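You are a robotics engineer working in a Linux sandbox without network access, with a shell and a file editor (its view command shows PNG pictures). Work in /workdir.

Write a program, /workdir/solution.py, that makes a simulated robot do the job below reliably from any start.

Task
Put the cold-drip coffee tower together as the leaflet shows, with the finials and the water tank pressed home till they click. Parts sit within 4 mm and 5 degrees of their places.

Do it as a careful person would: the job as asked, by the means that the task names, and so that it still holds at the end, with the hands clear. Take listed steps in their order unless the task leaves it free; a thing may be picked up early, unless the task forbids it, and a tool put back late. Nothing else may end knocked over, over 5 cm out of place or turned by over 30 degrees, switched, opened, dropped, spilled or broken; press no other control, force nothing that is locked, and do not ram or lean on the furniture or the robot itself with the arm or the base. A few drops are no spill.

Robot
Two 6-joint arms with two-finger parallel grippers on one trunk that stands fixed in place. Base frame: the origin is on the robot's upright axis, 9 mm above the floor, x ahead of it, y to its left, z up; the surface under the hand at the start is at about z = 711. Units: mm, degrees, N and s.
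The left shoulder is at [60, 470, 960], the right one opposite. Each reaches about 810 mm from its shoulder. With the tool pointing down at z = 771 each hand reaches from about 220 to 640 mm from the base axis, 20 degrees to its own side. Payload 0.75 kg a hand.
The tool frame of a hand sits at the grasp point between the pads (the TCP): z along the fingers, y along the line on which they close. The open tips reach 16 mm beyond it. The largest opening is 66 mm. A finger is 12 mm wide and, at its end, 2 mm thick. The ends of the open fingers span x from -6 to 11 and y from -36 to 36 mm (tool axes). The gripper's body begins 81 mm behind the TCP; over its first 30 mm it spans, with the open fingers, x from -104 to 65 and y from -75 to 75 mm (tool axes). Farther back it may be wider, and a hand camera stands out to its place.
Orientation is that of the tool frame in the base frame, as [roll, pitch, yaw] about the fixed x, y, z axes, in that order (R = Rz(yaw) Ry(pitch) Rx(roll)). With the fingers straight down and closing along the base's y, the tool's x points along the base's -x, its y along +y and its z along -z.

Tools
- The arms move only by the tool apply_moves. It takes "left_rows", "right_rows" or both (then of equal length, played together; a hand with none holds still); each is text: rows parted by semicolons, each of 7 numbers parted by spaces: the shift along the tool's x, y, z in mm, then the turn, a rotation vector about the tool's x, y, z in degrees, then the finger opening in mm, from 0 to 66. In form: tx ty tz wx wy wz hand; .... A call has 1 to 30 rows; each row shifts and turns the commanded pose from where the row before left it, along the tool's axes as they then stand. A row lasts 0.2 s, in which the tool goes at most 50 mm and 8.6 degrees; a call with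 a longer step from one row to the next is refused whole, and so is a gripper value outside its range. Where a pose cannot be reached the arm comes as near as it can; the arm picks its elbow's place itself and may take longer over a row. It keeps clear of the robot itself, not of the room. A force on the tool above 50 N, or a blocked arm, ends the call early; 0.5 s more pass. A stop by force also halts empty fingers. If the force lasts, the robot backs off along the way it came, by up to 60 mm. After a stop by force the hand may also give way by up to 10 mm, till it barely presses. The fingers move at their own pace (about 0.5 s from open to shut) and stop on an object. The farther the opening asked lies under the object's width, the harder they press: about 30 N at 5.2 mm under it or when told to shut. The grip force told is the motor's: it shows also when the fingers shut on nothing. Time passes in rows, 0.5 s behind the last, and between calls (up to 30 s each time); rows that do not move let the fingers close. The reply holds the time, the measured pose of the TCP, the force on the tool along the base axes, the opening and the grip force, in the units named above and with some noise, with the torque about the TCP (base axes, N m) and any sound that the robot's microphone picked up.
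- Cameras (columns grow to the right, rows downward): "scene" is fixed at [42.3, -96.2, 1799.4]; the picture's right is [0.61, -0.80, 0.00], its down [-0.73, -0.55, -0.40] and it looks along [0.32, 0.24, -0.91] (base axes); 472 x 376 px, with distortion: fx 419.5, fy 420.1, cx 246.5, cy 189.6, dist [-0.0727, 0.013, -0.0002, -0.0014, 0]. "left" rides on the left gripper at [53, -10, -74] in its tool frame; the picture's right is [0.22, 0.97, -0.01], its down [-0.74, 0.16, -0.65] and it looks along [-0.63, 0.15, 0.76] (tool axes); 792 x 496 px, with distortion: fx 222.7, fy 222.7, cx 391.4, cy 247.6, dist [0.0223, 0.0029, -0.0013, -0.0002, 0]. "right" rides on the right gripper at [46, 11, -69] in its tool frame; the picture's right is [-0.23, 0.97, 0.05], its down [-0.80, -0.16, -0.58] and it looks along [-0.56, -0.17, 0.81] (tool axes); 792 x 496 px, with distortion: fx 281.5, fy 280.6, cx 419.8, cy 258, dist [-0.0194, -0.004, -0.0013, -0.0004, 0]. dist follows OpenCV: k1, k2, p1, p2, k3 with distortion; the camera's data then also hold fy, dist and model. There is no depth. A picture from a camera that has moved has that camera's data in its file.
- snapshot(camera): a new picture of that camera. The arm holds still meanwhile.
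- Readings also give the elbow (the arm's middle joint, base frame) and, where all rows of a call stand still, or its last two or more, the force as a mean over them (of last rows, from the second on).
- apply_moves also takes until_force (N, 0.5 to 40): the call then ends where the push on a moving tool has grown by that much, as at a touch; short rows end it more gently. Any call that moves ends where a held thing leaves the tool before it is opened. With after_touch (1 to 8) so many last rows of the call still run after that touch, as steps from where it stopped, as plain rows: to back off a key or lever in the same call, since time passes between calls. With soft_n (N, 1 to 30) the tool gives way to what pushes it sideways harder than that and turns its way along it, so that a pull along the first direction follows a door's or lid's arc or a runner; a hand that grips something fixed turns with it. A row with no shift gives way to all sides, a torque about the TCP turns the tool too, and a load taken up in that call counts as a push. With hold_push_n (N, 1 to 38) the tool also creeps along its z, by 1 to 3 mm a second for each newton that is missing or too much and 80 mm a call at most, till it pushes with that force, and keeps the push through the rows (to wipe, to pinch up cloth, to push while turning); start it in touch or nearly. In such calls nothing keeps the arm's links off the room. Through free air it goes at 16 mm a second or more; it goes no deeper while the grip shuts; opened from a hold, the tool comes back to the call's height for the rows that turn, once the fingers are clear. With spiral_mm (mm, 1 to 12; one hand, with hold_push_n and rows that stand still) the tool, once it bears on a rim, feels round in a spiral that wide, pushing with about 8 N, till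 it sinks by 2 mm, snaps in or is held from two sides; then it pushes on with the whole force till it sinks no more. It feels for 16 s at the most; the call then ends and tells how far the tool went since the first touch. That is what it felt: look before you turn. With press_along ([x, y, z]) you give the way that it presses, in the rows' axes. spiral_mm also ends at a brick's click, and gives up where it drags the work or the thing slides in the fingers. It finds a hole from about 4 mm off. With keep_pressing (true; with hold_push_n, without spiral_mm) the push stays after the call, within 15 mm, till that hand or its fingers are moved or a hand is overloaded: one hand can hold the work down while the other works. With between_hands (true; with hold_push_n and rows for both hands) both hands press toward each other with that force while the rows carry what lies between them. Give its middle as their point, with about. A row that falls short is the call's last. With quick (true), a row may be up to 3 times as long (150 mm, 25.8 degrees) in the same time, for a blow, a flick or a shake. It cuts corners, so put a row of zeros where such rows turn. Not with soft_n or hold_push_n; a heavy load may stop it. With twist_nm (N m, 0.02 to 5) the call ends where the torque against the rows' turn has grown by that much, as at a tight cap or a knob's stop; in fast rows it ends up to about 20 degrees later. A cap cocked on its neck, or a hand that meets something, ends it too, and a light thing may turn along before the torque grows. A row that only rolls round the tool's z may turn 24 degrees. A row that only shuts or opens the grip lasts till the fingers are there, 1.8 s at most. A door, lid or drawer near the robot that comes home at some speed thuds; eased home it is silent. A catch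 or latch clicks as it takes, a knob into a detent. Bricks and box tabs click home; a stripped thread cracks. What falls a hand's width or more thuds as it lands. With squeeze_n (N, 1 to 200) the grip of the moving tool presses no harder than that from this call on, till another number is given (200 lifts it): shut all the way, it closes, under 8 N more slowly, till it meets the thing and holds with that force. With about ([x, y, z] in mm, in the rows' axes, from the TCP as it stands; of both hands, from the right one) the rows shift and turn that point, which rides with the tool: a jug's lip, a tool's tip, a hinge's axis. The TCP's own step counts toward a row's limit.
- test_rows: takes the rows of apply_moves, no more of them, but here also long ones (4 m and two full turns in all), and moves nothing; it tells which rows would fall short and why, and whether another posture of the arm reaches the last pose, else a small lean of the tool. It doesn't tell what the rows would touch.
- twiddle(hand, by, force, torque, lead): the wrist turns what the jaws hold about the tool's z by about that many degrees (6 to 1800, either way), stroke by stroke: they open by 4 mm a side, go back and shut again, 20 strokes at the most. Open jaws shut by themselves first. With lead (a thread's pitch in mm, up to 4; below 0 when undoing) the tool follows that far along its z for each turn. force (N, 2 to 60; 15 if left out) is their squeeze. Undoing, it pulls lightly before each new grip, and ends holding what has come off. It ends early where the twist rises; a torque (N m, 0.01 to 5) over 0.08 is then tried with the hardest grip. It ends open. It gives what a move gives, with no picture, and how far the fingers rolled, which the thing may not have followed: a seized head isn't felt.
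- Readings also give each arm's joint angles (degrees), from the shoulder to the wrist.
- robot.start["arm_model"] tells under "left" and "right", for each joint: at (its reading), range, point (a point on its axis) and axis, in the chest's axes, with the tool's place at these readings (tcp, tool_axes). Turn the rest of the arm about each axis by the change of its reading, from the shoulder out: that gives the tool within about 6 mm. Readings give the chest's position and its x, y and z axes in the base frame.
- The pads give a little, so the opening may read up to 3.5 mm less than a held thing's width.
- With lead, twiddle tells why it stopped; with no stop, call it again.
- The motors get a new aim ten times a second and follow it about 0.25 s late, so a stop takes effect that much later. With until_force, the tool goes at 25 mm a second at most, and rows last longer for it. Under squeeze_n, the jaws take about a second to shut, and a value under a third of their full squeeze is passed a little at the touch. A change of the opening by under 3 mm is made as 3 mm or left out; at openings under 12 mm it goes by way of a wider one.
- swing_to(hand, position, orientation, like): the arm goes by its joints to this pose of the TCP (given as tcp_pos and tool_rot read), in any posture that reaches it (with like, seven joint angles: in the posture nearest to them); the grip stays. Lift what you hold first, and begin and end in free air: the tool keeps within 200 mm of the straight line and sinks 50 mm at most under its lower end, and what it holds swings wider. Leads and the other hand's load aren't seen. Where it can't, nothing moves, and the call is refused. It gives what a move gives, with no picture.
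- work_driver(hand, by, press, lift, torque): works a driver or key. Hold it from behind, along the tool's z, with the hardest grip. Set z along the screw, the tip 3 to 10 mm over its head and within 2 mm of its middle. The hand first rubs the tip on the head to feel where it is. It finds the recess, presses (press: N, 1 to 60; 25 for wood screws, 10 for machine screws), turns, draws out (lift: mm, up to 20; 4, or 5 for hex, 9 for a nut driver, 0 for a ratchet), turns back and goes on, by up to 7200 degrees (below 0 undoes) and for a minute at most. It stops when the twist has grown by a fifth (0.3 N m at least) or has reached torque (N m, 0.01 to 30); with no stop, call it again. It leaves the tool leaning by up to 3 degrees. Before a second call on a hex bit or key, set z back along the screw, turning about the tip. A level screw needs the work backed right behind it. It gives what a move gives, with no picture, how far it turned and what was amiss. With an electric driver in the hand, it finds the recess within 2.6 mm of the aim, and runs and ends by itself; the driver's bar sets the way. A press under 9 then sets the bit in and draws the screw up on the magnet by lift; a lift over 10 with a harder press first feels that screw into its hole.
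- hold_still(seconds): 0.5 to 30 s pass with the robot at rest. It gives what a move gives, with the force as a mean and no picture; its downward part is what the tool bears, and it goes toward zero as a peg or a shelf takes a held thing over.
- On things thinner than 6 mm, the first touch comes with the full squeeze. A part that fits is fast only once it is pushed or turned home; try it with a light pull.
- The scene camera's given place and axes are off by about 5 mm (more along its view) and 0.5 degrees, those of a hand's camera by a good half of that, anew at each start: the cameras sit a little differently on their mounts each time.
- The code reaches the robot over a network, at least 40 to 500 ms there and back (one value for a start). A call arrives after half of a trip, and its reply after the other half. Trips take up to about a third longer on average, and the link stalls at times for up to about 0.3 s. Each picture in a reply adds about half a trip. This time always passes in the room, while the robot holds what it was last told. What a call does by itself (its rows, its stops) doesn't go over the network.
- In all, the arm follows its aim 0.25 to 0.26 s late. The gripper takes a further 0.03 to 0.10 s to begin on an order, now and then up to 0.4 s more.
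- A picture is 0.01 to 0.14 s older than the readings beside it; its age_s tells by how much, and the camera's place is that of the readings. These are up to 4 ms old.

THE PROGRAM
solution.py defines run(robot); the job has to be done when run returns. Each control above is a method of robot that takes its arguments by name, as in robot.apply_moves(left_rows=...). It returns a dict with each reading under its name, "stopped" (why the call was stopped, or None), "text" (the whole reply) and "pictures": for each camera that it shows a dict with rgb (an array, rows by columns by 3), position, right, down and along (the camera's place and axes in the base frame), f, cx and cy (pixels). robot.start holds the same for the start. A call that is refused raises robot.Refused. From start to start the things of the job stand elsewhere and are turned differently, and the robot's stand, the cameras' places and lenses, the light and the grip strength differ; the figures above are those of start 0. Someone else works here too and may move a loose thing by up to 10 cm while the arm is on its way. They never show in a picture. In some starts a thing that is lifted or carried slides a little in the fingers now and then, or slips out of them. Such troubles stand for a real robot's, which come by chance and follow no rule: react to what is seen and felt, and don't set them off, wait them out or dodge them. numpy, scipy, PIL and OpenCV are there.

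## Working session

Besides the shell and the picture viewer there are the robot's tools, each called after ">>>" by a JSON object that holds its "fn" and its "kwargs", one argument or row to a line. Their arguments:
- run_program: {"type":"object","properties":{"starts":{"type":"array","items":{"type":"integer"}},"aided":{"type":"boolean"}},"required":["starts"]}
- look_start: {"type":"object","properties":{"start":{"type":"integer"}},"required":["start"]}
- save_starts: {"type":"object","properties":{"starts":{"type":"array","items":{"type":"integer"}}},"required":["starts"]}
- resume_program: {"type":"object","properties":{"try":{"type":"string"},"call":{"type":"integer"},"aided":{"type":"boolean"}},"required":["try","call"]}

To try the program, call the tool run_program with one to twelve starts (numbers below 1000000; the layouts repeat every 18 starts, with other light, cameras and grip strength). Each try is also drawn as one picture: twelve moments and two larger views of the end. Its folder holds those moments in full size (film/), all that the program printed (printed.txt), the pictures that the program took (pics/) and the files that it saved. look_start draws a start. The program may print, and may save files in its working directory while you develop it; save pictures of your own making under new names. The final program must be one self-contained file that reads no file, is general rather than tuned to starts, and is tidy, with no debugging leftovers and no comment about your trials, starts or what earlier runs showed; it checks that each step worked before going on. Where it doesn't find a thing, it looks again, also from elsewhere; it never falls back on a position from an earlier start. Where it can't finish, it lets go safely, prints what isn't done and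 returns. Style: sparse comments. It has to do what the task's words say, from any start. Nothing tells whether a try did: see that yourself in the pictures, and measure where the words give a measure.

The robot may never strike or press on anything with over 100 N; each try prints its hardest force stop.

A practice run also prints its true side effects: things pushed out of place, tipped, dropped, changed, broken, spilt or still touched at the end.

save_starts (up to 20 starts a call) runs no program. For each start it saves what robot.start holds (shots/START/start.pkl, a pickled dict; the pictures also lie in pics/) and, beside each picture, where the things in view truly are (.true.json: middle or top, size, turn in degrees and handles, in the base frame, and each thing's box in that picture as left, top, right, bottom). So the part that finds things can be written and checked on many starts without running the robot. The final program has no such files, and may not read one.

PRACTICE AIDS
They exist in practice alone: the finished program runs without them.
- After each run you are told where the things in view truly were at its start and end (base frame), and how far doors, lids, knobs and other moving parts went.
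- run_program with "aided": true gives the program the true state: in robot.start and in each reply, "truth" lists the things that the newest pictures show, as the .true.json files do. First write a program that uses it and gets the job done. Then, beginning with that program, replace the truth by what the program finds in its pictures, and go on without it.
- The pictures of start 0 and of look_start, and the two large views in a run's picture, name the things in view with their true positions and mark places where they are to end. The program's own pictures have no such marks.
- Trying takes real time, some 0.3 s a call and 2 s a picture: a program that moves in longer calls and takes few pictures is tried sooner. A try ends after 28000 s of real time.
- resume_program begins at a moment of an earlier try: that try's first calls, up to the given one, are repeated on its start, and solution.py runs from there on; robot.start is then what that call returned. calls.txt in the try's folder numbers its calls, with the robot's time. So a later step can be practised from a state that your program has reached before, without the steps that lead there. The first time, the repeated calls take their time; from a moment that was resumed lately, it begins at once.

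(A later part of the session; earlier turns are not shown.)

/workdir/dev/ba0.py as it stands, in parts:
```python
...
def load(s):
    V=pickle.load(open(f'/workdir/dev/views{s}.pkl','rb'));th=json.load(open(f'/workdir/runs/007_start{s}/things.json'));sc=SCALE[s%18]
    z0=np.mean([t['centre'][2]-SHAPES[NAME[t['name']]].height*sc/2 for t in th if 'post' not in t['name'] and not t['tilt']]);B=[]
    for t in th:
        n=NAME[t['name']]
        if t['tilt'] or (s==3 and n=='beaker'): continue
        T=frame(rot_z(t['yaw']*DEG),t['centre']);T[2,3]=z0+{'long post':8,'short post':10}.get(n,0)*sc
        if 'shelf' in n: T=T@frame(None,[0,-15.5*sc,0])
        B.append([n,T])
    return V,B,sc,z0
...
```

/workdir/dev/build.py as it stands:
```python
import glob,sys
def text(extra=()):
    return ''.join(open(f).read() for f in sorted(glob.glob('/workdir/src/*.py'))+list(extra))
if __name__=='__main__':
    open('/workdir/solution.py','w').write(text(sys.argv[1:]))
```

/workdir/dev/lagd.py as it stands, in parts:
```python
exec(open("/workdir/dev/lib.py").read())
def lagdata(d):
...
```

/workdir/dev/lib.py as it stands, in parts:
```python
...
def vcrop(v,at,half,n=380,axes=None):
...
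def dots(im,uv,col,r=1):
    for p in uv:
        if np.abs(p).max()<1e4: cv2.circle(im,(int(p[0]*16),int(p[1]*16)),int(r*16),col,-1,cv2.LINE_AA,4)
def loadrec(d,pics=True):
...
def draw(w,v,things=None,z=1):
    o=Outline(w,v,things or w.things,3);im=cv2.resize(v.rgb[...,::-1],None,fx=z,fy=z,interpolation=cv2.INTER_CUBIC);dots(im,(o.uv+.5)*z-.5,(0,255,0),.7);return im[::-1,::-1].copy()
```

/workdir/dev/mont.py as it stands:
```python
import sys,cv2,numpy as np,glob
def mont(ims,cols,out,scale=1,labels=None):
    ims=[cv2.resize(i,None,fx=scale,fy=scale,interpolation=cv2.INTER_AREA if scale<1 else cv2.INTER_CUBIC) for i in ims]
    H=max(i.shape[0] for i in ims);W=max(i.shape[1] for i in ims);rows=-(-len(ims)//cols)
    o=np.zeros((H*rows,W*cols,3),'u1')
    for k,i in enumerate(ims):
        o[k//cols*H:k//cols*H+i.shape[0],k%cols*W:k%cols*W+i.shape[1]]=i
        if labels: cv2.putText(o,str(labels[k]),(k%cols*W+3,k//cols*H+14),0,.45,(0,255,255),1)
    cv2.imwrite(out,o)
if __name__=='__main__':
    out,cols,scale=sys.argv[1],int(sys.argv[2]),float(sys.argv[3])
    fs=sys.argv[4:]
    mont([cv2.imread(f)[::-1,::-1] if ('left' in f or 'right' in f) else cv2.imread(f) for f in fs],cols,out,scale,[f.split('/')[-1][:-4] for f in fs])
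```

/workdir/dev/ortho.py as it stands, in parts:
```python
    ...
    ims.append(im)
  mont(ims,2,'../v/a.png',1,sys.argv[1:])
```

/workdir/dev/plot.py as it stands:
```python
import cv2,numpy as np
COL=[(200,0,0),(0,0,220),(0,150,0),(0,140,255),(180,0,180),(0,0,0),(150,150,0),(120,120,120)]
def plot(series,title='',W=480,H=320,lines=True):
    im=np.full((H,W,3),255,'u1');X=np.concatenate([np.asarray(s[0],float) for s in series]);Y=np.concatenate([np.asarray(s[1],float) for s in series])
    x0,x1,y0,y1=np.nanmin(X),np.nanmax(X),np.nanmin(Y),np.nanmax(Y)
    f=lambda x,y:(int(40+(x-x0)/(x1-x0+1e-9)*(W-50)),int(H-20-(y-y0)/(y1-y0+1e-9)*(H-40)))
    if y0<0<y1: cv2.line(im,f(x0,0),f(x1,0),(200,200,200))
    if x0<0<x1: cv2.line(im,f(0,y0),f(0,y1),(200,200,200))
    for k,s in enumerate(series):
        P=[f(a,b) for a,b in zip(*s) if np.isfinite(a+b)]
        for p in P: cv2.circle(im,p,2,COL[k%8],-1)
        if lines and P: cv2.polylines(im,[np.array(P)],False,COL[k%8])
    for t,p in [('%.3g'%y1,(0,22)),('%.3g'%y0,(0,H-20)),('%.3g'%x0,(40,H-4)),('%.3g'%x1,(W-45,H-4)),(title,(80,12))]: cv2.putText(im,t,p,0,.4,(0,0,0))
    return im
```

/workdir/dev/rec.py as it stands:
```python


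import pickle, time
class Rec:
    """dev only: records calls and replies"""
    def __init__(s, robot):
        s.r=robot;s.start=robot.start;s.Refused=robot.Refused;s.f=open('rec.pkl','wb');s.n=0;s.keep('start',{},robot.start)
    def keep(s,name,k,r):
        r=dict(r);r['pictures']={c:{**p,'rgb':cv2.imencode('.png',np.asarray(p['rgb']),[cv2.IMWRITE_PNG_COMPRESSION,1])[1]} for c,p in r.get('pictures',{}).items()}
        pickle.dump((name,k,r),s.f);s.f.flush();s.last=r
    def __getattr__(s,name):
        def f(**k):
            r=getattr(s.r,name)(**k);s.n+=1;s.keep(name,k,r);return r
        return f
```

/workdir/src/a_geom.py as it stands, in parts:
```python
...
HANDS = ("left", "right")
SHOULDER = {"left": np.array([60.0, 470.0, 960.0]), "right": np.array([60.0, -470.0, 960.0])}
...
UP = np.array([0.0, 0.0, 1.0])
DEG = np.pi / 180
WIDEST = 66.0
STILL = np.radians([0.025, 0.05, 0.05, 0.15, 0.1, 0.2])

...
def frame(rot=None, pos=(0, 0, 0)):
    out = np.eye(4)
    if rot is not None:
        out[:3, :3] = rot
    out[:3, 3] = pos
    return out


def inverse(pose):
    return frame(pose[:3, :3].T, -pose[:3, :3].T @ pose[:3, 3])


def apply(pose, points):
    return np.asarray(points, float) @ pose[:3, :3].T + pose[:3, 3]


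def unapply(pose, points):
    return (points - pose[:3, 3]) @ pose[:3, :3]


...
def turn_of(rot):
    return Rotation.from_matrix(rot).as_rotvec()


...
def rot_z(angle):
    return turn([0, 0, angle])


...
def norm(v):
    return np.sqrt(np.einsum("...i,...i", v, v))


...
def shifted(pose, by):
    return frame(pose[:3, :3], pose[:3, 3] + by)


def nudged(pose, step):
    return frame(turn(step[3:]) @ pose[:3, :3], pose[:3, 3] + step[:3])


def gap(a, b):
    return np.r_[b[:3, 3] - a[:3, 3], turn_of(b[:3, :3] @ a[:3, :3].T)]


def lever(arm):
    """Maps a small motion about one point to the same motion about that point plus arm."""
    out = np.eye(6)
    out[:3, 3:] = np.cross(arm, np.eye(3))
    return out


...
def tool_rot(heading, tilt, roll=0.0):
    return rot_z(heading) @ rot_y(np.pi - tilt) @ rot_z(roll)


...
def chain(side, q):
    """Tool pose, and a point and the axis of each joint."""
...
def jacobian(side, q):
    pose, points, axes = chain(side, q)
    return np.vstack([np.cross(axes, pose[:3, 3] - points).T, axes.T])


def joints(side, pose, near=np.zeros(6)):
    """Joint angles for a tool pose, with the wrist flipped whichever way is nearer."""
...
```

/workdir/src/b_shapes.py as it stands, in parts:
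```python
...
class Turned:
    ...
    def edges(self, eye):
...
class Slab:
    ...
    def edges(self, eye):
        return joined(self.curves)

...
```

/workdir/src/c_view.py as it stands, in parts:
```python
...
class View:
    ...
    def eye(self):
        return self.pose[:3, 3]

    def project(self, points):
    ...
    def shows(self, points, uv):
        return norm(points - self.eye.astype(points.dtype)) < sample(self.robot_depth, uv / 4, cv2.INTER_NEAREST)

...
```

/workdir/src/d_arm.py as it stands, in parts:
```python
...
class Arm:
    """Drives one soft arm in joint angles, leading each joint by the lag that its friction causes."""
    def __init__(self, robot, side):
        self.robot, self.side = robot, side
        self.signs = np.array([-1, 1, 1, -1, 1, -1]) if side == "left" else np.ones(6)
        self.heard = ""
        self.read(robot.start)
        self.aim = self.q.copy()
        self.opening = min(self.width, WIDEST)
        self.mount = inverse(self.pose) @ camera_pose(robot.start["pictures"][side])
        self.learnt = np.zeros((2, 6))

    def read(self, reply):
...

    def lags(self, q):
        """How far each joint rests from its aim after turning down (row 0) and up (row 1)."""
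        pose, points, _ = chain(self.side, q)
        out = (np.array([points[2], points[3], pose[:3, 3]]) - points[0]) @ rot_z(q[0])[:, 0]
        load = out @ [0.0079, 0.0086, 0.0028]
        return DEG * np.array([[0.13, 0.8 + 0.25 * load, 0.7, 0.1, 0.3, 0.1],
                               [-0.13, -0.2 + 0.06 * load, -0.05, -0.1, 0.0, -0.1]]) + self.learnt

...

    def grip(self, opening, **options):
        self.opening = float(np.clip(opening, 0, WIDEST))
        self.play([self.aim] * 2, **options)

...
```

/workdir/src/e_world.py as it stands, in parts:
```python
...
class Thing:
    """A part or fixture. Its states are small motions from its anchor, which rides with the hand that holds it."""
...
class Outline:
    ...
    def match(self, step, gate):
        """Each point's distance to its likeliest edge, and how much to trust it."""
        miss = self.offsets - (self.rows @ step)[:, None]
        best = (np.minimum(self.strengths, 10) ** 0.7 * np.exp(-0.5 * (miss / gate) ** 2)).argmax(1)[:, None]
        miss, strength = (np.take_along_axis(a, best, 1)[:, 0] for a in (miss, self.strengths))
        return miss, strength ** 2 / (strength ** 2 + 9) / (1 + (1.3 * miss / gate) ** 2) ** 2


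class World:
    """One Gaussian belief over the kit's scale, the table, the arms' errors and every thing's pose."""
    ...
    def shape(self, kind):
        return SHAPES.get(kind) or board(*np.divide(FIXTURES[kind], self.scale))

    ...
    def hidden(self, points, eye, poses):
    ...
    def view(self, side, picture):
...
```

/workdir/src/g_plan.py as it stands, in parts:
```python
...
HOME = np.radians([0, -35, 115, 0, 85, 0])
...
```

View /workdir/v/a.png

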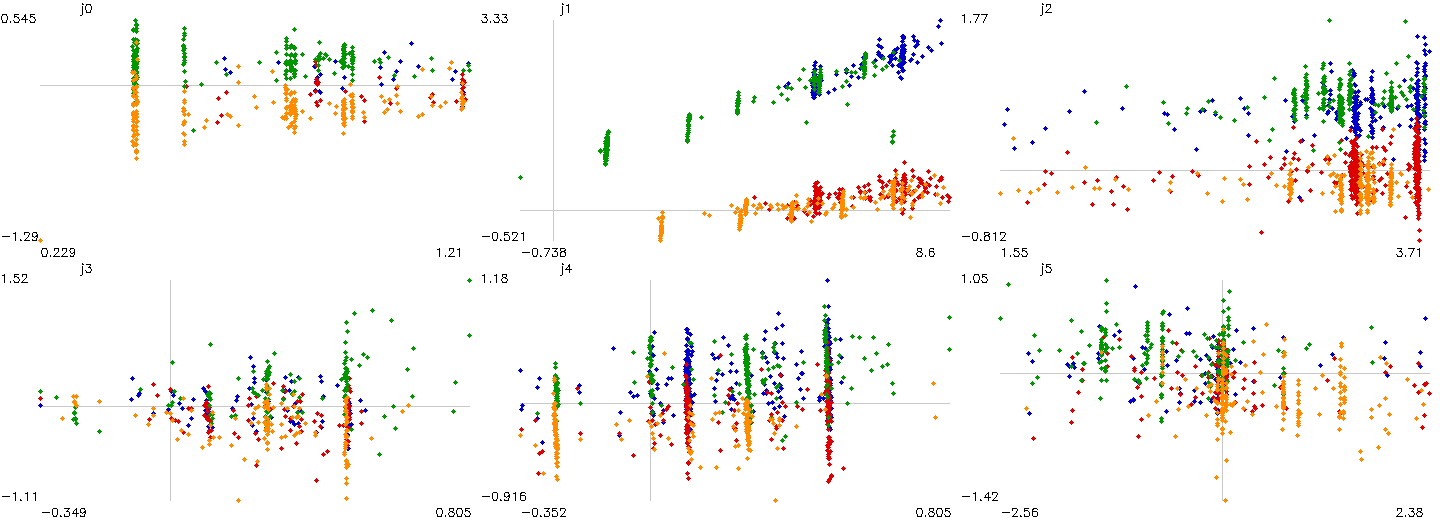

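```bash
cd /workdir; python3 - <<'E'
s=open('src/d_arm.py').read()
a=s.index("    def lags(");b=s.index("    def grip(")
s=s[:a]+'''    def lag(self, q, way):
        """How far each joint rests from its aim after turning down (way -1) or up (way 1)."""
        pose, points, _ = chain(self.side, q)
        out = (np.array([points[2], points[3], pose[:3, 3]]) - points[0]) @ rot_z(q[0])[:, 0]
        load = out @ [0.0079, 0.0086, 0.0028]
        sag = np.array([0, 0.16 + 0.185 * load, 0.36, 0, 0.02 + (out[2] - out[1]) / 900, 0])
        return (sag - way * np.array([0.09, 0.55 + 0.085 * load, 0.36, 0.07, 0.14, 0.07])) * DEG

    def swing(self, q):
        self.way = np.where(np.abs(q - self.q) > 0.3 * DEG, np.sign(q - self.q), 0)
        aim = q - self.lag(q, self.way)
        pose = chain(self.side, aim)[0]
        self.read(self.robot.swing_to(
            hand=self.side, position=pose[:3, 3].tolist(),
            orientation=Rotation.from_matrix(pose[:3, :3]).as_euler("xyz", degrees=True).tolist(),
            like=np.insert(aim * self.signs / DEG, 2, 0).tolist()))
        self.aim = aim

    def play(self, aims, **options):
        for first in range(0, len(aims), 30):
            rows = []
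            for aim in aims[first:first + 30]:
                step = inverse(chain(self.side, self.aim)[0]) @ chain(self.side, aim)[0]
                rows.append(" ".join("%.4f" % v for v in (*step[:3, 3], *turn_of(step[:3, :3]) / DEG, self.opening)))
                self.aim = aim
            self.read(self.robot.apply_moves(**{self.side + "_rows": ";".join(rows)}, **options))
            if self.stopped:
                self.aim = self.q - self.lag(self.q, 0)
                return

    def follow(self, path, keep=0.0):
        """Goes through joint angles, one row each. Each row keeps a share of the lag that the model doesn't explain."""
        here, aims = self.q, []
        unexplained = self.q - self.aim - self.lag(self.q, self.way)
        for q, ahead in zip(path, path[1:] + path[-1:]):
            self.way = np.where(np.abs(ahead - here) > STILL, np.sign(ahead - here), self.way)
            here = np.where(np.abs(q - here) > STILL, q, here)
            unexplained = unexplained * keep
            aims.append(here - self.lag(here, self.way) - unexplained)
        self.play(aims + aims[-1:])

'''+s[b:]
s=s.replace("self.learnt = np.zeros((2, 6))","self.way = np.zeros(6)")
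open('src/d_arm.py','w').write(s)
s=open('src/a_geom.py').read()
s=s.replace("STILL = np.radians([0.025, 0.05, 0.05, 0.15, 0.1, 0.2])","STILL = np.radians([0.02, 0.05, 0.05, 0.08, 0.04, 0.1])")
open('src/a_geom.py','w').write(s)
E
cat > dev/e3.py <<'E'

def run(robot):
    np.set_printoptions(precision=2,suppress=True,linewidth=200)
    robot=Rec(robot);h='left';a=Arm(robot,h);a.swing(HOME);Arm(robot,'right').swing(HOME);rng=np.random.default_rng(int(abs(a.pose[0,3])*10));out=[]
    def glide(T,step,keep):
        A=a.pose;g=gap(A,T);n=int(norm(g[:3])/step*1.4)+1;path=[]
        for f in np.sin(np.arange(1,n+1)/n*np.pi/2)**1.3:
            path.append(joints(h,nudged(A,g*np.where(np.arange(6)==2,f,min(1,f/.7))),a.q))
        a.follow(path,keep)
    def err(): return apply(G,tip)-apply(a.pose,tip)
    for k in range(14):
        b=rng.uniform(-1.1,-.6);G=frame(tool_rot(b+rng.normal()*.2,rng.uniform(.1,.5)),SHOULDER[h]+rot_z(b)[:,0]*rng.uniform(500,590)+rng.uniform(-20,20)*UP);tip=G[:3,:3].T@(-100*UP)
        a.swing(joints(h,shifted(G,np.r_[rng.normal(size=2)*2,50])));glide(G,8,.9);E=[err()]
        for i in range(4):
            e=err()
            if norm(e[:2])>.3:
                J=lever(apply(a.pose,tip)-a.pose[:3,3])@jacobian(h,a.q);g=np.r_[e,gap(a.pose,G)[3:]];W=np.array([1,1,.1,.3/DEG,.3/DEG,.1/DEG])
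                A=J*W[:,None];dq=np.linalg.solve(A.T@A+np.diag((np.array([.3,300,300,.3,.3,.3])/DEG)**2),A.T@(g*W))
                a.follow([a.q+dq],1)
            E.append(err())
        z=err()[2];G=shifted(G,-3*UP);q0=a.q
        n=1+k%2*2;a.follow([joints(h,shifted(a.pose,(z-3)*UP*(i+1)/n),a.q) for i in range(n)],1);E.append(err());out.append(E)
    pickle.dump(np.array(out),open('E.pkl','wb'))
E
python3 dev/build.py dev/rec.py dev/e3.py
```

```text
(no output)
```

>>> {"fn": "run_program", "kwargs": {
  "starts": [8,3],
  "aided": true
}}

```text
start 8: the program ran to its end; ended at 112 s after 79 calls; force stops 0; side effects: none; picture: runs/012_start8/film.png
truly, at the start (base frame, mm): tower base middle [337.0, -19.0, 726.0], turned -101.0 degrees; cork coaster middle [468.0, -399.0, 720.0], turned -109.0 degrees; coffee beaker middle [281.0, 181.0, 750.0], turned -166.0 degrees; long tower post middle [459.0, 248.0, 798.0], turned -84.0 degrees; short tower post middle [381.0, 135.0, 779.0], turned -84.0 degrees; long tower post middle [464.0, 197.0, 798.0], turned -84.0 degrees; short tower post middle [367.0, 173.0, 779.0], turned -87.0 degrees; long tower post middle [470.0, 145.0, 798.0], turned -84.0 degrees; short tower post middle [361.0, 225.0, 779.0], turned -85.0 degrees; filter shelf middle [456.0, -239.0, 719.0], turned -65.0 degrees; valve shelf middle [315.0, -287.0, 719.0], turned 114.0 degrees; grounds cup middle [389.0, 411.0, 747.0], turned -74.0 degrees; steel sieve middle [563.0, -354.0, 735.0], turned -24.0 degrees; drip spreader middle [383.0, -477.0, 722.0], turned 51.0 degrees; drip valve middle [674.0, 271.0, 738.0], turned 79.0 degrees; tank lid middle [531.0, 55.0, 728.0], turned -146.0 degrees
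truly, at the end (base frame, mm): tower base middle [337.0, -19.0, 726.0], turned -101.0 degrees; cork coaster middle [468.0, -399.0, 720.0], turned -109.0 degrees; coffee beaker middle [281.0, 181.0, 750.0], turned -166.0 degrees; long tower post middle [459.0, 248.0, 798.0], turned -84.0 degrees; short tower post middle [381.0, 135.0, 779.0], turned -84.0 degrees; long tower post middle [464.0, 197.0, 798.0], turned -84.0 degrees; short tower post middle [367.0, 173.0, 779.0], turned -87.0 degrees; long tower post middle [470.0, 145.0, 798.0], turned -84.0 degrees; short tower post middle [361.0, 225.0, 779.0], turned -85.0 degrees; filter shelf middle [456.0, -239.0, 719.0], turned -65.0 degrees; valve shelf middle [315.0, -287.0, 719.0], turned 114.0 degrees; grounds cup middle [389.0, 411.0, 747.0], turned -74.0 degrees; steel sieve middle [563.0, -354.0, 735.0], turned -24.0 degrees; drip spreader middle [383.0, -477.0, 722.0], turned 51.0 degrees; drip valve middle [674.0, 271.0, 738.0], turned 79.0 degrees; tank lid middle [531.0, 55.0, 728.0], turned -146.0 degrees

start 3: the program ran to its end; ended at 126 s after 96 calls; force stops 0; side effects: none; picture: runs/012_start3/film.png
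truly, at the start (base frame, mm): tower base middle [347.0, 1.0, 723.0], turned -151.0 degrees; cork coaster middle [360.0, -335.0, 716.0], turned 19.0 degrees; coffee beaker middle [273.0, 275.0, 747.0], turned -26.0 degrees; long tower post middle [502.0, 263.0, 797.0], turned -95.0 degrees; short tower post middle [403.0, 165.0, 777.0], turned -95.0 degrees; long tower post middle [497.0, 210.0, 797.0], turned -95.0 degrees; short tower post middle [398.0, 228.0, 777.0], turned -105.0 degrees; long tower post middle [493.0, 157.0, 797.0], turned -95.0 degrees; short tower post middle [422.0, 258.0, 777.0], turned -98.0 degrees; filter shelf middle [228.0, -188.0, 715.0], turned -87.0 degrees; valve shelf middle [403.0, -213.0, 715.0], turned -109.0 degrees; grounds cup middle [556.0, 129.0, 744.0], turned 151.0 degrees; steel sieve middle [284.0, 377.0, 732.0], turned -37.0 degrees; drip spreader middle [209.0, -396.0, 719.0], turned 21.0 degrees; drip valve middle [508.0, 425.0, 727.0], turned 172.0 degrees; tank lid middle [455.0, -316.0, 725.0], turned 56.0 degrees
truly, at the end (base frame, mm): tower base middle [347.0, 1.0, 723.0], turned -151.0 degrees; cork coaster middle [360.0, -335.0, 716.0], turned 19.0 degrees; coffee beaker middle [273.0, 275.0, 747.0], turned -26.0 degrees; long tower post middle [502.0, 263.0, 797.0], turned -95.0 degrees; short tower post middle [403.0, 165.0, 777.0], turned -95.0 degrees; long tower post middle [497.0, 210.0, 797.0], turned -95.0 degrees; short tower post middle [398.0, 228.0, 777.0], turned -105.0 degrees; long tower post middle [493.0, 157.0, 797.0], turned -95.0 degrees; short tower post middle [422.0, 258.0, 777.0], turned -98.0 degrees; filter shelf middle [228.0, -188.0, 715.0], turned -87.0 degrees; valve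 shelf middle [403.0, -213.0, 715.0], turned -109.0 degrees; grounds cup middle [556.0, 129.0, 744.0], turned 151.0 degrees; steel sieve middle [284.0, 377.0, 732.0], turned -37.0 degrees; drip spreader middle [209.0, -396.0, 719.0], turned 21.0 degrees; drip valve middle [508.0, 425.0, 727.0], turned 172.0 degrees; tank lid middle [455.0, -316.0, 725.0], turned 56.0 degrees
```

```bash
cd /workdir; python3 - <<'E'
import pickle,numpy as np,glob
np.set_printoptions(precision=2,suppress=True,linewidth=200)
for f in sorted(glob.glob('runs/012*/E.pkl')):
    E=pickle.load(open(f,'rb'));L=np.hypot(E[...,0],E[...,1]);print(L.T.round(1));print('rms',np.sqrt((L**2).mean(0)),'z',E[...,2].mean(0),E[...,2].std(0))
E
```

```text
[[1.2 1.  1.3 0.6 1.5 0.6 0.8 1.8 0.4 2.5 2.9 0.4 0.9 0.6]
 [1.4 0.6 0.5 1.  1.2 0.5 0.4 1.3 0.  2.5 1.2 0.4 0.6 0.7]
 [0.8 1.4 0.6 2.  0.5 1.  1.2 1.  0.  1.9 2.6 0.4 0.6 0.9]
 [0.7 1.  0.6 0.4 0.2 1.7 0.5 1.1 0.  1.4 2.2 0.4 1.5 0.6]
 [1.  1.1 1.5 0.4 0.2 2.  1.6 2.1 0.  1.6 3.5 0.4 1.  0.6]
 [1.  0.4 1.6 0.5 1.3 2.8 1.8 2.5 0.4 2.8 4.1 0.3 1.1 0.4]]
rms [1.39 1.06 1.26 1.07 1.5  1.89] z [-0.03  0.88  1.38  1.61  1.88 -0.99] [0.97 1.03 1.26 1.24 1.64 1.56]
[[0.5 0.7 0.9 0.2 2.1 0.4 0.7 0.6 0.7 0.8 0.1 0.6 0.8 0.2]
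 [0.8 0.6 1.9 0.2 0.7 0.4 0.7 0.8 2.1 1.2 0.1 0.8 0.3 0.2]
 [1.  0.7 1.  0.2 2.4 0.4 0.3 0.8 1.3 0.8 0.1 0.2 0.3 0.2]
 [1.  0.2 0.7 0.2 0.7 0.5 0.3 0.1 1.2 2.1 0.1 0.2 0.3 0.2]
 [1.1 0.2 0.7 0.2 1.  1.  0.3 0.1 2.1 1.4 0.1 0.2 0.3 0.2]
 [2.  0.2 0.7 0.5 1.3 1.  0.5 0.7 1.9 1.3 0.5 0.7 0.7 0.3]]
rms [0.81 0.96 0.92 0.77 0.86 1.03] z [-0.41  0.24  0.68  0.92  0.92 -0.61] [0.87 0.96 1.3  1.56 1.73 1.16]
```

```bash
cd /workdir/dev; cat > t2.py <<'E'
__name__='x';exec(open("/workdir/dev/lagd.py").read())
f=lambda v:' '.join('%4d'%x for x in np.round(v*100))
for e in lagdata('../runs/012_start8'):
    if 3<e['i']<17 or 49<e['i']<66:
        g=gap(chain('left',e['aims'][0])[0],e['cmd'])
        print(e['i'],len(e['aims'])-1,'%.1fmm %.1f'%(norm(g[:3]),norm(g[3:])/DEG),'da',f((e['aims'][-1]-e['aims'][0])/DEG),'| dq',f((e['q']-e['q0'])/DEG),'| lag',f((e['q']-e['aims'][-1])/DEG))
E
python3 t2.py
```

```text
4 10 54.0mm 0.7 da   29  146  787  -22 -862   82 | dq    1  147  696  -17 -863  124 | lag   -9    9   29    8   -1   15
5 2 1.3mm 0.4 da    3    0    0    0   38    0 | dq    3   11    1   -4   19    5 | lag   -9   20   30    4  -20   21
6 2 1.5mm 0.4 da    0    0    0    0  -43    0 | dq   -5   25   15   14  -24  -37 | lag  -14   45   45   18   -1  -17
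7 2 0.7mm 0.2 da    4    0    0   -9  -20    0 | dq    0    1    4    0   -5    0 | lag  -18   47   49   27   14  -17
8 2 0.7mm 0.2 da    4    0    0  -10  -20    0 | dq    4    0    1   -8    2   -3 | lag  -18   46   49   28   35  -19
9 2 4.9mm 0.4 da    0    0  -77    0   35    0 | dq    4   -1  -59  -24   14   11 | lag  -14   45   67    5   15   -8
10 1 149.9mm 2.9 da 1240 -598 -1027 -260 1448 1081 | dq 1216 -335 -961 -232 1441 1070 | lag  -24  263   66   27   -7  -11
11 10 75.0mm 2.7 da   31  258  978  -46 -956  134 | dq   42   38  885  -78 -897  147 | lag  -12   43  -27   -5   51    2
12 2 0.7mm 0.2 da    0    0    0   23    0    0 | dq   13   -2   17   -4  -13   16 | lag    0   41  -10  -32   38   18
13 2 2.3mm 0.3 da  -25    0    0    0   -8    0 | dq    5   -1   20   -6  -28    9 | lag   31   40   10  -39   17   27
14 2 0.9mm 0.1 da  -10    0    0    0    0    0 | dq   -6    2   -6   -1    3    4 | lag   35   43    4  -39   21   31
15 4 2.1mm 0.0 da    0    6   31    0  -36    0 | dq   -2    4    4    0   -7   -1 | lag   33   41  -23  -39   50   30
16 1 103.3mm 11.8 da -1174  331 -1580  711 1166 -2537 | dq -1147  349 -1471  665 1125 -2489 | lag   27   18  109  -46  -41   48
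50 4 3.3mm 0.0 da    0    7   52    0  -59    0 | dq   -1    4   70   -1  -62   -6 | lag    9   32   16    8   23  -24
51 1 182.6mm 55.2 da -1450 1832 -4058 -932 2665 4078 | dq -1443 1875 -3993 -895 2668 4033 | lag    7   43   65   38    2  -44
52 10 28.5mm 2.1 da   42 -587 1676  -16 -1290  141 | dq   19 -330 1609  -27 -1284  141 | lag  -16  299   -2   27    8  -44
53 2 1.5mm 0.4 da    3    0    0    0   41    0 | dq    6   -4    9  -17   48   48 | lag  -13  295    7   10   15    4
54 2 2.4mm 0.7 da    3    0    0    0  -68    0 | dq   -1   -3    8    2  -72  -11 | lag  -16  292   16   12   12   -7
55 2 1.8mm 0.5 da    2    0    0    0   53    0 | dq    1   -4    7    0   41    1 | lag  -18  288   23   12    1   -6
56 2 1.8mm 0.5 da    2    0    0    0  -50    0 | dq    3    8  -33    4  -35    1 | lag  -17  296  -10   16   16   -5
57 2 3.6mm 0.1 da    0   -7   82    0  -76    0 | dq    0  -14  107   -1  -93    8 | lag  -16  289   15   15    0    3
58 1 184.7mm 49.3 da 1231 -1466  772  799 -267 -3672 | dq 1206 -1193  783  797 -268 -3638 | lag  -25  273   11   -2   -1   34
59 10 74.1mm 2.5 da    7  230  975   12 -955  -61 | dq   35    1  953  -18 -937  -48 | lag    4   43  -11  -32   17   47
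60 2 3.0mm 0.5 da  -28    0    0    0   38    0 | dq  -15    7    2   41    8  -19 | lag   17   50   -9    9  -13   28
61 2 1.4mm 0.2 da   -7    0    0  -23    0    0 | dq   -9    1   12  -17   -5  -13 | lag   14   51    3   16  -18   14
62 2 2.6mm 0.4 da   23    0    0    0  -37    0 | dq   -2   26   -6  -24   -5    6 | lag  -10   77   -3   -8   15   20
63 2 2.2mm 0.3 da   11    0    0   32   -8    0 | dq   12   -4   19   46  -27  -15 | lag   -9   73   16    6   -5    5
64 4 5.3mm 0.4 da    0    0  -88    0   46    0 | dq   -2   -1  -31    3   32  -10 | lag  -11   72   74    8  -19   -5
65 1 145.9mm 39.8 da -1042 -173 -1194 -650 1914 2960 | dq -1024    8 -1108 -641 1884 2910 | lag   18  180   87    9  -30  -50
```

```bash
cd /workdir; python3 - <<'E'
s=open('src/d_arm.py').read()
s=s.replace('''            aims.append(here - self.lag(here, self.way) - unexplained)
        self.play(aims + aims[-1:])
''','''            aims.append(here - self.lag(here, self.way) - unexplained)
        self.play(aims + aims[-1:])

    def creep(self, step):
        """A small joint step, slow enough for the arm not to tremble."""
        step = step * (np.abs(step) > STILL)
        way = np.where(step, np.sign(step), self.way)
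        aim = self.aim + step + self.lag(self.q, self.way) - self.lag(self.q + step, way)
        move = gap(chain(self.side, self.aim)[0], chain(self.side, aim)[0])
        count = int(max(norm(move[:3]) / 2, norm(move[3:]) / (0.085 * DEG))) + 1
        self.way = way
        self.play(list(np.linspace(self.aim, aim, count + 1)[1:]))
''')
open('src/d_arm.py','w').write(s)
s=open('dev/e3.py').read()
s=s.replace("a.follow([a.q+dq],1)","a.creep(dq)").replace("n=1+k%2*2;a.follow([joints(h,shifted(a.pose,(z-3)*UP*(i+1)/n),a.q) for i in range(n)],1)","a.creep(joints(h,shifted(a.pose,(z-3)*UP),a.q)-a.q)")
open('dev/e3.py','w').write(s)
E
python3 dev/build.py dev/rec.py dev/e3.py
```

```text
(no output)
```

>>> {"fn": "run_program", "kwargs": {
  "starts": [8],
  "aided": true
}}

```text
start 8: the program ran to its end; ended at 152 s after 91 calls; force stops 0; side effects: none; picture: runs/013_start8/film.png
truly, at the start (base frame, mm): tower base middle [337.0, -19.0, 726.0], turned -101.0 degrees; cork coaster middle [468.0, -399.0, 720.0], turned -109.0 degrees; coffee beaker middle [281.0, 181.0, 750.0], turned -166.0 degrees; long tower post middle [459.0, 248.0, 798.0], turned -84.0 degrees; short tower post middle [381.0, 135.0, 779.0], turned -84.0 degrees; long tower post middle [464.0, 197.0, 798.0], turned -84.0 degrees; short tower post middle [367.0, 173.0, 779.0], turned -87.0 degrees; long tower post middle [470.0, 145.0, 798.0], turned -84.0 degrees; short tower post middle [361.0, 225.0, 779.0], turned -85.0 degrees; filter shelf middle [456.0, -239.0, 719.0], turned -65.0 degrees; valve shelf middle [315.0, -287.0, 719.0], turned 114.0 degrees; grounds cup middle [389.0, 411.0, 747.0], turned -74.0 degrees; steel sieve middle [563.0,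 -354.0, 735.0], turned -24.0 degrees; drip spreader middle [383.0, -477.0, 722.0], turned 51.0 degrees; drip valve middle [674.0, 271.0, 738.0], turned 79.0 degrees; tank lid middle [531.0, 55.0, 728.0], turned -146.0 degrees
truly, at the end (base frame, mm): tower base middle [337.0, -19.0, 726.0], turned -101.0 degrees; cork coaster middle [468.0, -399.0, 720.0], turned -109.0 degrees; coffee beaker middle [281.0, 181.0, 750.0], turned -166.0 degrees; long tower post middle [459.0, 248.0, 798.0], turned -84.0 degrees; short tower post middle [381.0, 135.0, 779.0], turned -84.0 degrees; long tower post middle [464.0, 197.0, 798.0], turned -84.0 degrees; short tower post middle [367.0, 173.0, 779.0], turned -87.0 degrees; long tower post middle [470.0, 145.0, 798.0], turned -84.0 degrees; short tower post middle [361.0, 225.0, 779.0], turned -85.0 degrees; filter shelf middle [456.0, -239.0, 719.0], turned -65.0 degrees; valve shelf middle [315.0, -287.0, 719.0], turned 114.0 degrees; grounds cup middle [389.0, 411.0, 747.0], turned -74.0 degrees; steel sieve middle [563.0, -354.0, 735.0], turned -24.0 degrees; drip spreader middle [383.0, -477.0, 722.0], turned 51.0 degrees; drip valve middle [674.0, 271.0, 738.0], turned 79.0 degrees; tank lid middle [531.0, 55.0, 728.0], turned -146.0 degrees
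```

```bash
cd /workdir; python3 - <<'E'
import pickle,numpy as np,glob
np.set_printoptions(precision=2,suppress=True,linewidth=200)
for f in sorted(glob.glob('runs/013*/E.pkl')):
    E=pickle.load(open(f,'rb'));L=np.hypot(E[...,0],E[...,1]);print(L.T.round(1));print('rms',np.sqrt((L**2).mean(0)),'z',E[...,2].mean(0),E[...,2].std(0))
E
cd dev; sed -i "s/012_start8/013_start8/;s/3<e\['i'\]<17 or 49<e\['i'\]<66/e['i']<36 and e['n'][0]=='a'/" t2.py; python3 t2.py
```

```text
[[0.2 0.6 0.5 0.7 1.8 1.4 1.  1.9 1.  0.7 1.7 0.8 1.6 1.2]
 [0.2 4.1 1.4 0.2 0.5 0.7 0.6 1.7 0.7 0.9 0.3 3.1 1.6 0.5]
 [0.2 2.2 1.  0.2 0.6 1.1 1.  0.4 0.9 0.9 0.3 0.9 0.2 0.5]
 [0.2 1.8 1.6 0.2 0.6 1.1 1.8 0.5 1.3 1.1 0.3 0.9 0.2 0.2]
 [0.2 2.8 0.2 0.2 1.2 2.  2.  0.5 0.7 0.4 0.3 0.8 0.2 0.2]
 [1.1 2.4 0.2 0.3 1.4 1.9 2.1 0.5 0.6 0.9 0.4 1.4 2.9 0.5]]
rms [1.18 1.61 0.91 1.05 1.18 1.45] z [-0.3   0.78  0.8   1.21  1.28 -1.66] [0.93 1.91 2.03 2.15 2.21 1.87]
4 10 54.0mm 0.7 da   29  146  787  -22 -862   82 | dq   -3  148  704  -11 -864  108 | lag  -13   10   37   14   -2   -1
5 2 3.6mm 0.0 da    0   14   47    0  -63    0 | dq    3   24   14   -7  -47   18 | lag  -10   20    4    7   14   17
7 10 75.2mm 2.8 da   32  265  970  -48 -949  150 | dq   46   46  902  -86 -931  194 | lag  -12   26   19   -3   -5  -10
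8 5 1.2mm 0.3 da    0    0    0    0   35    0 | dq    6   37    7   -5   68   13 | lag   -6   64   25   -8   29    3
9 13 3.7mm 1.1 da    0    0    0    0 -107    0 | dq   -1    7  -26   45  -68   -1 | lag   -7   71   -1   37   68    2
10 7 3.7mm 0.6 da  -28    0    0  -22   43    0 | dq  -21    2   -4   -4  -19  -19 | lag    1   73   -5   55    6  -16
11 6 2.3mm 0.4 da   26    0    0  -12   36    0 | dq    5    0    9  -62    7   19 | lag  -21   73    5    5  -23    3
12 9 5.6mm 0.7 da    0    0  -81    0   11    0 | dq   -3    2  -45   15   59  -23 | lag  -24   75   41   20   25  -20
14 10 53.9mm 0.5 da  -18   44  949   21 -948  -22 | dq  -47   75  797   73 -853  -61 | lag    7   44  -42   -4   58   10
15 6 2.6mm 0.4 da   24    0    0    0   38    0 | dq    3   11   53    3  -24   -8 | lag  -14   55   11   -1   -3    3
16 8 2.0mm 0.6 da    2    0    0  -23  -56    0 | dq    0   -3   22   13  -38  -14 | lag  -16   52   33   34   14  -11
17 3 0.6mm 0.2 da    0    0    0  -14  -12    0 | dq    3   -3    3  -51    0   10 | lag  -13   48   36   -3   27   -1
18 4 1.8mm 0.3 da    9    0    0   26  -15    0 | dq   20    4   -3   -8  -11   31 | lag   -2   53   33  -36   31   30
19 1 0.0mm 0.0 da    0    0    0    0    0    0 | dq    0    0    0    0    0    0 | lag   -2   53   33  -36   31   30
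21 10 74.7mm 2.8 da   49  325  871  -21 -916   60 | dq   12  102  772  -19 -852   62 | lag  -19   35  -17   26   32  -12
22 1 0.8mm 0.1 da    8    0    0    0    0    0 | dq    6    0    0   -1    0    6 | lag  -22   34  -16   25   32   -6
23 2 3.9mm 0.0 da    0   13   55    0  -68    0 | dq    7   -2   76   -4  -83   10 | lag  -15   19    5   21   17    4
25 10 74.4mm 2.8 da  -29  329  859    0 -912    4 | dq    5  147  715   11 -824  -32 | lag   16   39  -11   11   31   -3
26 5 2.2mm 0.4 da  -15    0    0  -16   33    0 | dq  -10   -9   26  -21  -13    8 | lag   21   30   15    7  -15    5
27 5 1.3mm 0.4 da    0    0    0    0  -37    0 | dq   -1    0    6    0   -6   -1 | lag   20   29   21    7   16    5
28 2 0.4mm 0.1 da    0    0    0    0  -10    0 | dq    0    0    0    0    0    0 | lag   20   29   21    7   27    5
29 2 0.4mm 0.1 da    0    0    0    0  -10    0 | dq  -17    7   -9   16    9  -22 | lag    4   36   13   23   46  -17
30 1 2.0mm 0.0 da    0    5   30    0  -36    0 | dq   -4   -5   20   -2  -34   -2 | lag    0   26    3   21   47  -20
32 10 54.1mm 0.5 da   -7  -36 1084  -18 -999   62 | dq  -23   -9  972  -33 -927  108 | lag    6   48   -8   -5   36   17
33 4 2.9mm 0.3 da   29    0    0    0   -8    0 | dq   10    1   15   21  -21   -7 | lag  -13   49    7   16   23   10
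34 3 2.2mm 0.2 da  -20    0    0   -8   -5    0 | dq   -3    0    1  -28   -6  -11 | lag    4   49    9   -4   22   -1
35 4 3.1mm 0.3 da   25    0    0   23    0    0 | dq   14   -2   15   17  -16    8 | lag   -7   47   24  -10    6    7
```

```bash
cd /workdir/runs; f(){ sed 's/  */ /g;s/\[ /[/g' $1/log.txt | grep '^[0-9]' | awk -F/ -v a=$2 -v b=$3 '$1>=a && $1<=b' | cut -c1-90; echo; }; f 009_start1 177 185; f 009_start3 179 186; f 009_start3 226 240; f 009_start11 76 98;  f 009_start8 236 248; f 009_start8 466 490
```

```text
178/0 obs long post 0.59/234
178/0 in hand [-0.6 -1.8 -1.5 1.1 0.1 -0.7]
179/248 glide [-0.3 0.1 0.6 0.1 0.2 0.1] [1.1 -1.1 0.8] 
181/0 obs long post 0.60/232
181/0 in hand [-0.8 -1.6 -1.5 1.1 -0.1 -0.2]
182/250 glide [0.1 1.3 -2.8 0.3 0.1 0.3] [-1.3 0.2 0.6] 
183/251 glide [0.9 -1.2 0. -0.1 -0.4 -0.1] [0.5 0.1 -1.8] 
184/253 glide [0.5 3. -2. 0.4 0.1 -0. ] [3.1 -6. -1.1] 
185/255 glide [1.2 -1.4 7.6 -0.6 -0.5 -0.1] [-1.4 1.3 6. ] 
185/255 at [2.2 -2.5 16.6 -0.6 -0.5 -0.1]

179/0 obs long post 0.64/198
179/0 in hand [0.2 -0.7 -3.3 0.4 0.1 -0.4]
180/243 glide [-0.6 1.1 -1.1 0.3 -0.3 -0.5] [0.2 0.3 1.8] 
182/0 obs long post 0.60/195
182/0 in hand [0.3 -0.6 -3.3 0.4 0.2 -0.5]
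183/244 glide [0.2 -0.7 0.2 -0.1 -0.1 -0.5] [0.3 -0.8 0.1] 
184/245 glide [-0.2 1.1 -2. 0.3 0.3 0.3] [-0.8 0.4 0.7] 
185/247 glide [0.2 1.2 -0.8 0.4 0.1 -0.1] [1. -1.1 -1.9] 
186/248 glide [2.1 -1.6 7.9 -0.5 -0.7 -0.2] [-0.3 1.4 9.7] 
186/248 at [3.6 -2.6 17.2 -0.5 -0.7 -0.2]

230/0 obs filter shelf 0.68/148
231/311 glide [-1.4 0.1 -1. 0.1 -0. 0.1] [-1.6 -1.8 1.4] 
232/0 obs filter shelf 0.60/241
233/313 glide [-0.4 -1.1 0.2 -0.2 0. 0. ] [-3. -3. 2.4] 
234/313 glide [0.6 -0.2 -0.1 0.1 -0.3 -0. ] [-2.3 -1.2 2. ] 
235/315 grip 24.8 of 24.8 [0.49 0.52 0.05 -0. 0. -0. ]
236/320 glide [-1.1 0.1 -1.5 0. 0.2 0.5] [-0.8 0.1 -3.3] 
237/0 obs filter shelf 0.11/212
237/0 TROUBLE the filter shelf is not in the hand

76/77 missing [] scale 0.952168851189876 table 723.12152630061
76/77 coaster right lean 20 cost 6.2
78/0 obs coaster 0.60/167
79/112 glide [1.1 0. -0.2 -0.1 -0.4 -0.3] [1. 0.5 1.3] 
80/0 obs coaster 0.60/171
81/114 glide [-0.4 -0.1 0.2 -0.1 -0.1 -0. ] [-2.4 -1.4 1.6] 
82/115 glide [0.7 0.1 -0.3 -0.1 -0.1 -0. ] [-2.7 -1.3 2.3] 
83/116 grip 55.9 of 57.1 [-0.57 0.56 -0.15 0. -0. -0. ]
84/118 glide [1.6 0.6 1.5 0.1 -0.5 -0. ] [2.1 1. -2.3] 
85/0 obs coaster 0.44/142
85/0 in hand [-1. 0.1 -0.8 -0.3 1.7 0.1]
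91/0 obs coaster 0.49/182
91/0 in hand [-1.1 0. -0.7 -0.3 1.4 0.1]
92/128 glide [-0.8 -1.8 -2.1 -0.4 0.4 0.2] [0.8 0. 1.6] 
94/0 obs coaster 0.52/184
94/0 in hand [-1.3 -0.1 -0.8 -0.1 1.3 0.1]
95/129 glide [0.5 -0.9 -0.7 -0.2 -0.4 0.2] [-1.7 -3.4 1.8] 
96/131 glide [-1.5 0.2 -2.4 -0.1 0.5 -0.1] [-0.3 -2. 0.7] 
97/132 glide [-0.8 -1.7 -3.2 -0.4 0.3 0. ] [0.9 2.2 -2.6] 
98/134 glide [1.4 1.1 5.4 0.1 -0.3 0.1] [-4.2 -7.2 7.1] 
98/134 at [1.5 1.1 3.4 0.1 -0.3 0.1]

236/322 glide [-1.9 -1.3 -3. -0.3 0.1 0.2] [0.3 0.9 1. ] 
238/0 obs filter shelf 0.56/478
238/0 in hand [2.6 0.7 0.6 0.4 0.1 -3.4]
239/324 glide [-0.7 -0.6 -2.7 -0.3 0.1 -0. ] [-2.5 -3.4 -0.1] 
240/325 glide [-0.6 -0.4 -1.2 -0.3 0.3 -0.1] [0.5 -0.1 -2.6] 
241/326 glide [-0.9 -0.9 -1.5 -0.1 0.1 -0.1] [3.8 4.6 -0.7] 
242/328 glide [-0.7 -0.8 1.1 0. -0. -0.3] [0.1 1.5 1.3] 
242/328 at [-0.6 -0.7 26.9 0. -0. -0.3]
243/332 glide [0.1 0.6 4.6 0.3 -0.1 0.1] [-1.3 -0.6 9.7] 
243/332 at [0.1 0.7 2.8 0.3 -0.1 0.1]
245/336 glide [0.3 0.3 0.3 0.1 -0. -0.1] [0.1 1.8 -1.9] 
248/0 obs filter shelf 0.62/467
248/0 end [0.2 -0. 2.2 -0.2 -0.1 -0.4]
248/0 cup left lean 20 cost 0.8

466/0 obs finial 0.35/53
466/0 in hand [2.7 1.1 -3.7 -3. 6.8 1.1]
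467/660 glide [-1.3 -1. -1.8 -0.4 0.4 0.2] [2.5 5.1 0.1] 
469/0 obs finial 0.29/52
469/0 in hand [2.6 1.1 -3.6 -3.2 6.7 1.1]
470/662 glide [0.1 -0.7 -5.4 -0.3 0.4 -0.1] [0.2 -2.5 0.1] 
471/664 glide [-0.2 0.3 1.8 0.3 0. -0.3] [0.4 0.2 -2.7] 
472/666 glide [-0.4 -0.1 -0.3 -0.2 0. 0.3] [-0.5 0.4 1.1] 
472/666 at [-0.4 -0.1 5.2 -0.2 0. 0.3]
473/668 glide [0.4 1.3 4.6 0.6 -0.3 0.1] [0.1 1.9 9.5] 
473/668 at [0.5 1.5 2.6 0.6 -0.3 0.1]
475/672 glide [1.9 -0.5 2.5 0.1 -0.4 -0.6] [0.4 0.3 -2. ] 
478/0 obs finial 0.50/74
478/0 end [0.5 1. 1.8 1.2 -1.4 -0. ]
478/0 finial right lean 20 cost 4.0
482/0 obs finial 0.54/44
483/682 glide [-0.5 -1.7 -2.3 -0.6 0.2 0.1] [-4.1 -3.3 1.7] 
484/0 obs finial 0.55/46
485/684 glide [1.8 0.3 2.5 0.3 -0.2 -0. ] [1. -0.2 1.8] 
486/685 glide [-0.1 -1.7 -0.6 0. -0.1 0.1] [2.2 1.1 4.4] 
487/686 grip 16.6 of 17.9 [-1.41 1.11 -0.16 0. 0. 0. ]
488/689 glide [-0.8 0.7 1.3 0. -0.2 0. ] [-1.8 -1.8 -0.5] stopped in row 6 (right hand): t
488/689 TROUBLE the finial is not in the hand
```

```bash
cd /workdir/dev; cat >> lib.py <<'E'
def loadobs(d):
    out=[]
    with open(d+'/obs.pkl','rb') as f:
        while 1:
            try: out.append(pickle.load(f))
            except Exception: return out
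def rebuild(R,o):
    class Ro: start=R[0][2]
    w=World({h:Arm(Ro,h) for h in HANDS});w.x=o['x'].copy();w.mean=w.x.copy();w.cov=np.eye(len(w.x))*1e-8
    for k,i,a,h,b in o['things']:
        t=Thing(k,w.shape(k),i);t.anchor,t.hand,t.built=a,h,b;w.things.append(t)
    V=[]
    for side,n,pose,post,slack in o['views']:
        r=next(R[j][2] for j in range(n,-1,-1) if 'left_force' in R[j][2])
        for a in w.arms.values(): a.read(r)
        p=dict(R[n][2]['pictures'][side]);p['rgb']=cv2.imdecode(p['rgb'],1);v=w.view(side,p);v.slack=slack;w.aim(v);V.append(v)
    return w,V,[w.things[i] for i in o['wanted']]
E
cat > show.py <<'E'
"""show.py run:n[,n..][:half] ... crops around the wanted thing with outlines"""
exec(open("/workdir/dev/lib.py").read())
ims=[];lab=[]
for a in sys.argv[1:]:
    d,ns,*h=a.split(':');d=glob.glob('/workdir/runs/'+d.replace('_','_start'))[0];R=loadrec(d,False);O=loadobs(d)
    for n in ns.split(','):
        o=min(O,key=lambda o:abs(o['n']-int(n)));w,V,W=rebuild(R,o)
        for v in V[-2:]:
            t=W[0];half=float(h[0]) if h else t.shape.extent*1.35+10
            if half==0: im=cv2.resize(draw(w,v),(400,250))
            else:
                im,to=vcrop(v,apply(w.pose(t),t.shape.middle*w.scale),abs(half),400);P={u:w.pose(u) for u in w.things}
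                for u in w.things if half>0 else []:
                    p=apply(P[u],u.shape.edges(unapply(P[u],v.eye)/w.scale)[0]*w.scale);p=p[~w.hidden(p,v.eye,P)&v.shows(p,v.project(p))];dots(im,to(p),(0,255,0) if u in W else (255,255,0),.5)
            ims.append(im);lab.append('%s %d %s %s'%(a.split(':')[0],o['n'],v.side[0],o['ok']))
mont(ims,min(len(ims),4 if len(ims)!=6 else 3),'/workdir/v/a.png',1 if len(ims)<7 else .85,lab)
E
python3 show.py 009_3:237 009_8:478,482,484,488 009_8:305
```

```text
(no output)
```

View /workdir/v/a.png

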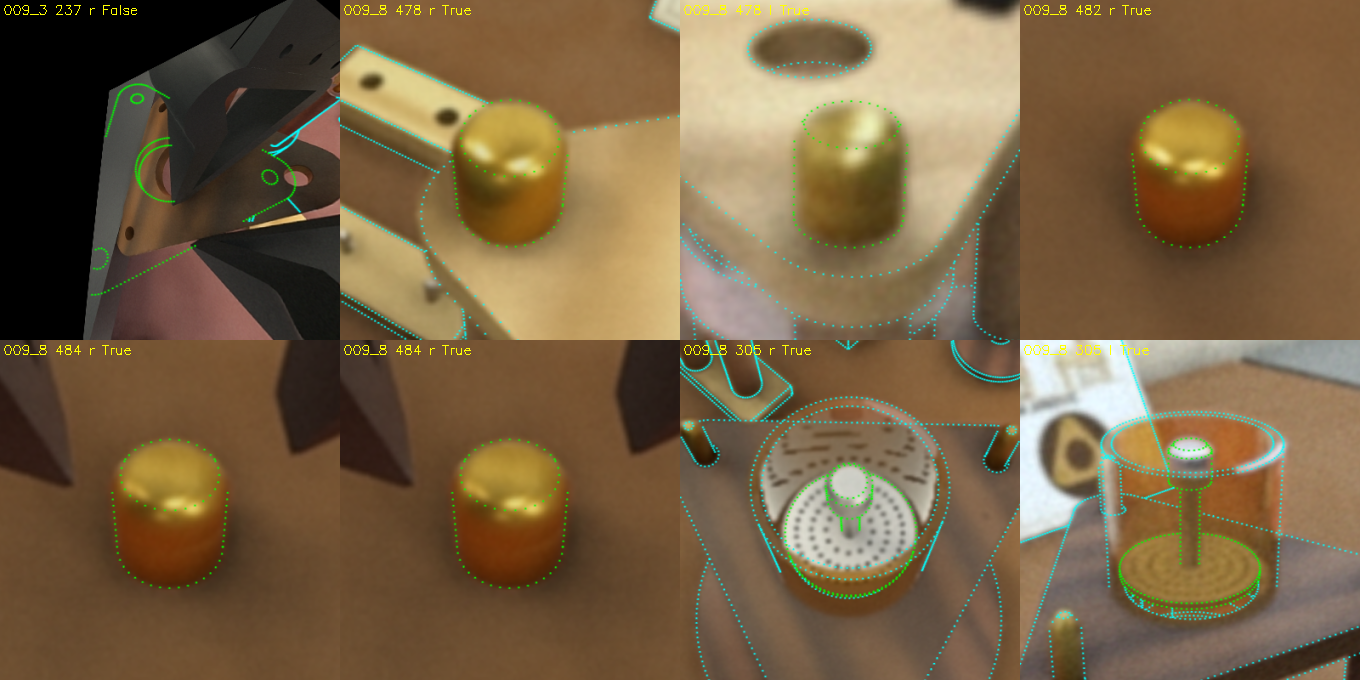

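```bash
cd /workdir/dev; cat > t2.py <<'E'
exec(open("/workdir/dev/lib.py").read())
seen=collections.Counter()
import re
for s in (1,3,8,11):
    R=loadrec('../runs/009_start%d'%s,False)
    for i,(n,k,r) in enumerate(R):
        for l in r.get('text','').split('\n'):
            key=re.sub(r'[-\d.]+','#',l)[:60]
            if not seen[key] and not re.match('(left|right)_|chest|time_s',l): print(s,i,l[:200])
            seen[key]+=1
    if s==8: print(R[488][2]['right_grip_width'],R[487][2]['right_grip_force'],list(R[488][2]))
    if s==3: mont([cv2.imdecode(R[i][2]['pictures']['right']['rgb'],1)[::-1,::-1,::-1] for i in (232,237)],2,'../v/a.png',.8)
E
python3 t2.py; ls ../runs/009_start8 ../runs/009_start8/film | head -50 | tr '\n' ' '; du -sh ../runs; df -h /workdir | tail -1
```

```text
1 5 taken
1 79 right joints allow a turn about the tool's z of: [170.0, -170.0]
1 108 left joints allow a turn about the tool's z of: [290.0, -50.0]
1 186 the left tool went since the first touch: [1.4, -1.9, -2.5]
3 187 stopped in row 5 (left hand): it sank and bears again, or is held from two sides; the commanded pose is now the measured one
8 300 the right tool went since the first touch: [-3.4, -4.0, -0.8]
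8 488 stopped in row 6 (right hand): the held thing left the tool; the commanded pose is now the measured one
0.0 33.0 ['stopped', 'text', 'time_s', 'left_tcp_pos', 'left_tool_rot', 'left_force', 'left_torque', 'left_grip_width', 'left_grip_force', 'left_joint angles', 'left_elbow', 'right_tcp_pos', 'right_tool_rot', 'right_force', 'right_torque', 'right_grip_width', 'right_grip_force', 'right_joint angles', 'right_elbow', "right joints allow a turn about the tool's z of", 'chest position', 'chest axes', 'stopped in row 6 (right hand)', 'truth', 'pictures']
11 224 heard: thud, thud, thud, thud
11 369 heard: thud
../runs/009_start8: calls.txt film film.png log.txt obs.pkl pics printed.txt rec.pkl s0.pkl s1.pkl s10.pkl s11.pkl s12.pkl s13.pkl s14.pkl s2.pkl s3.pkl s4.pkl s5.pkl s6.pkl s7.pkl s8.pkl s9.pkl solution.py  ../runs/009_start8/film: 00_0s.png 01_23s.png 02_47s.png 03_111s.png 04_139s.png 05_174s.png 06_217s.png 07_269s.png 08_333s.png 09_472s.png 10_584s.png 11_689s.png 1.7G	../runs
/dev/vda        252G  4.2G   77G   6% /
```

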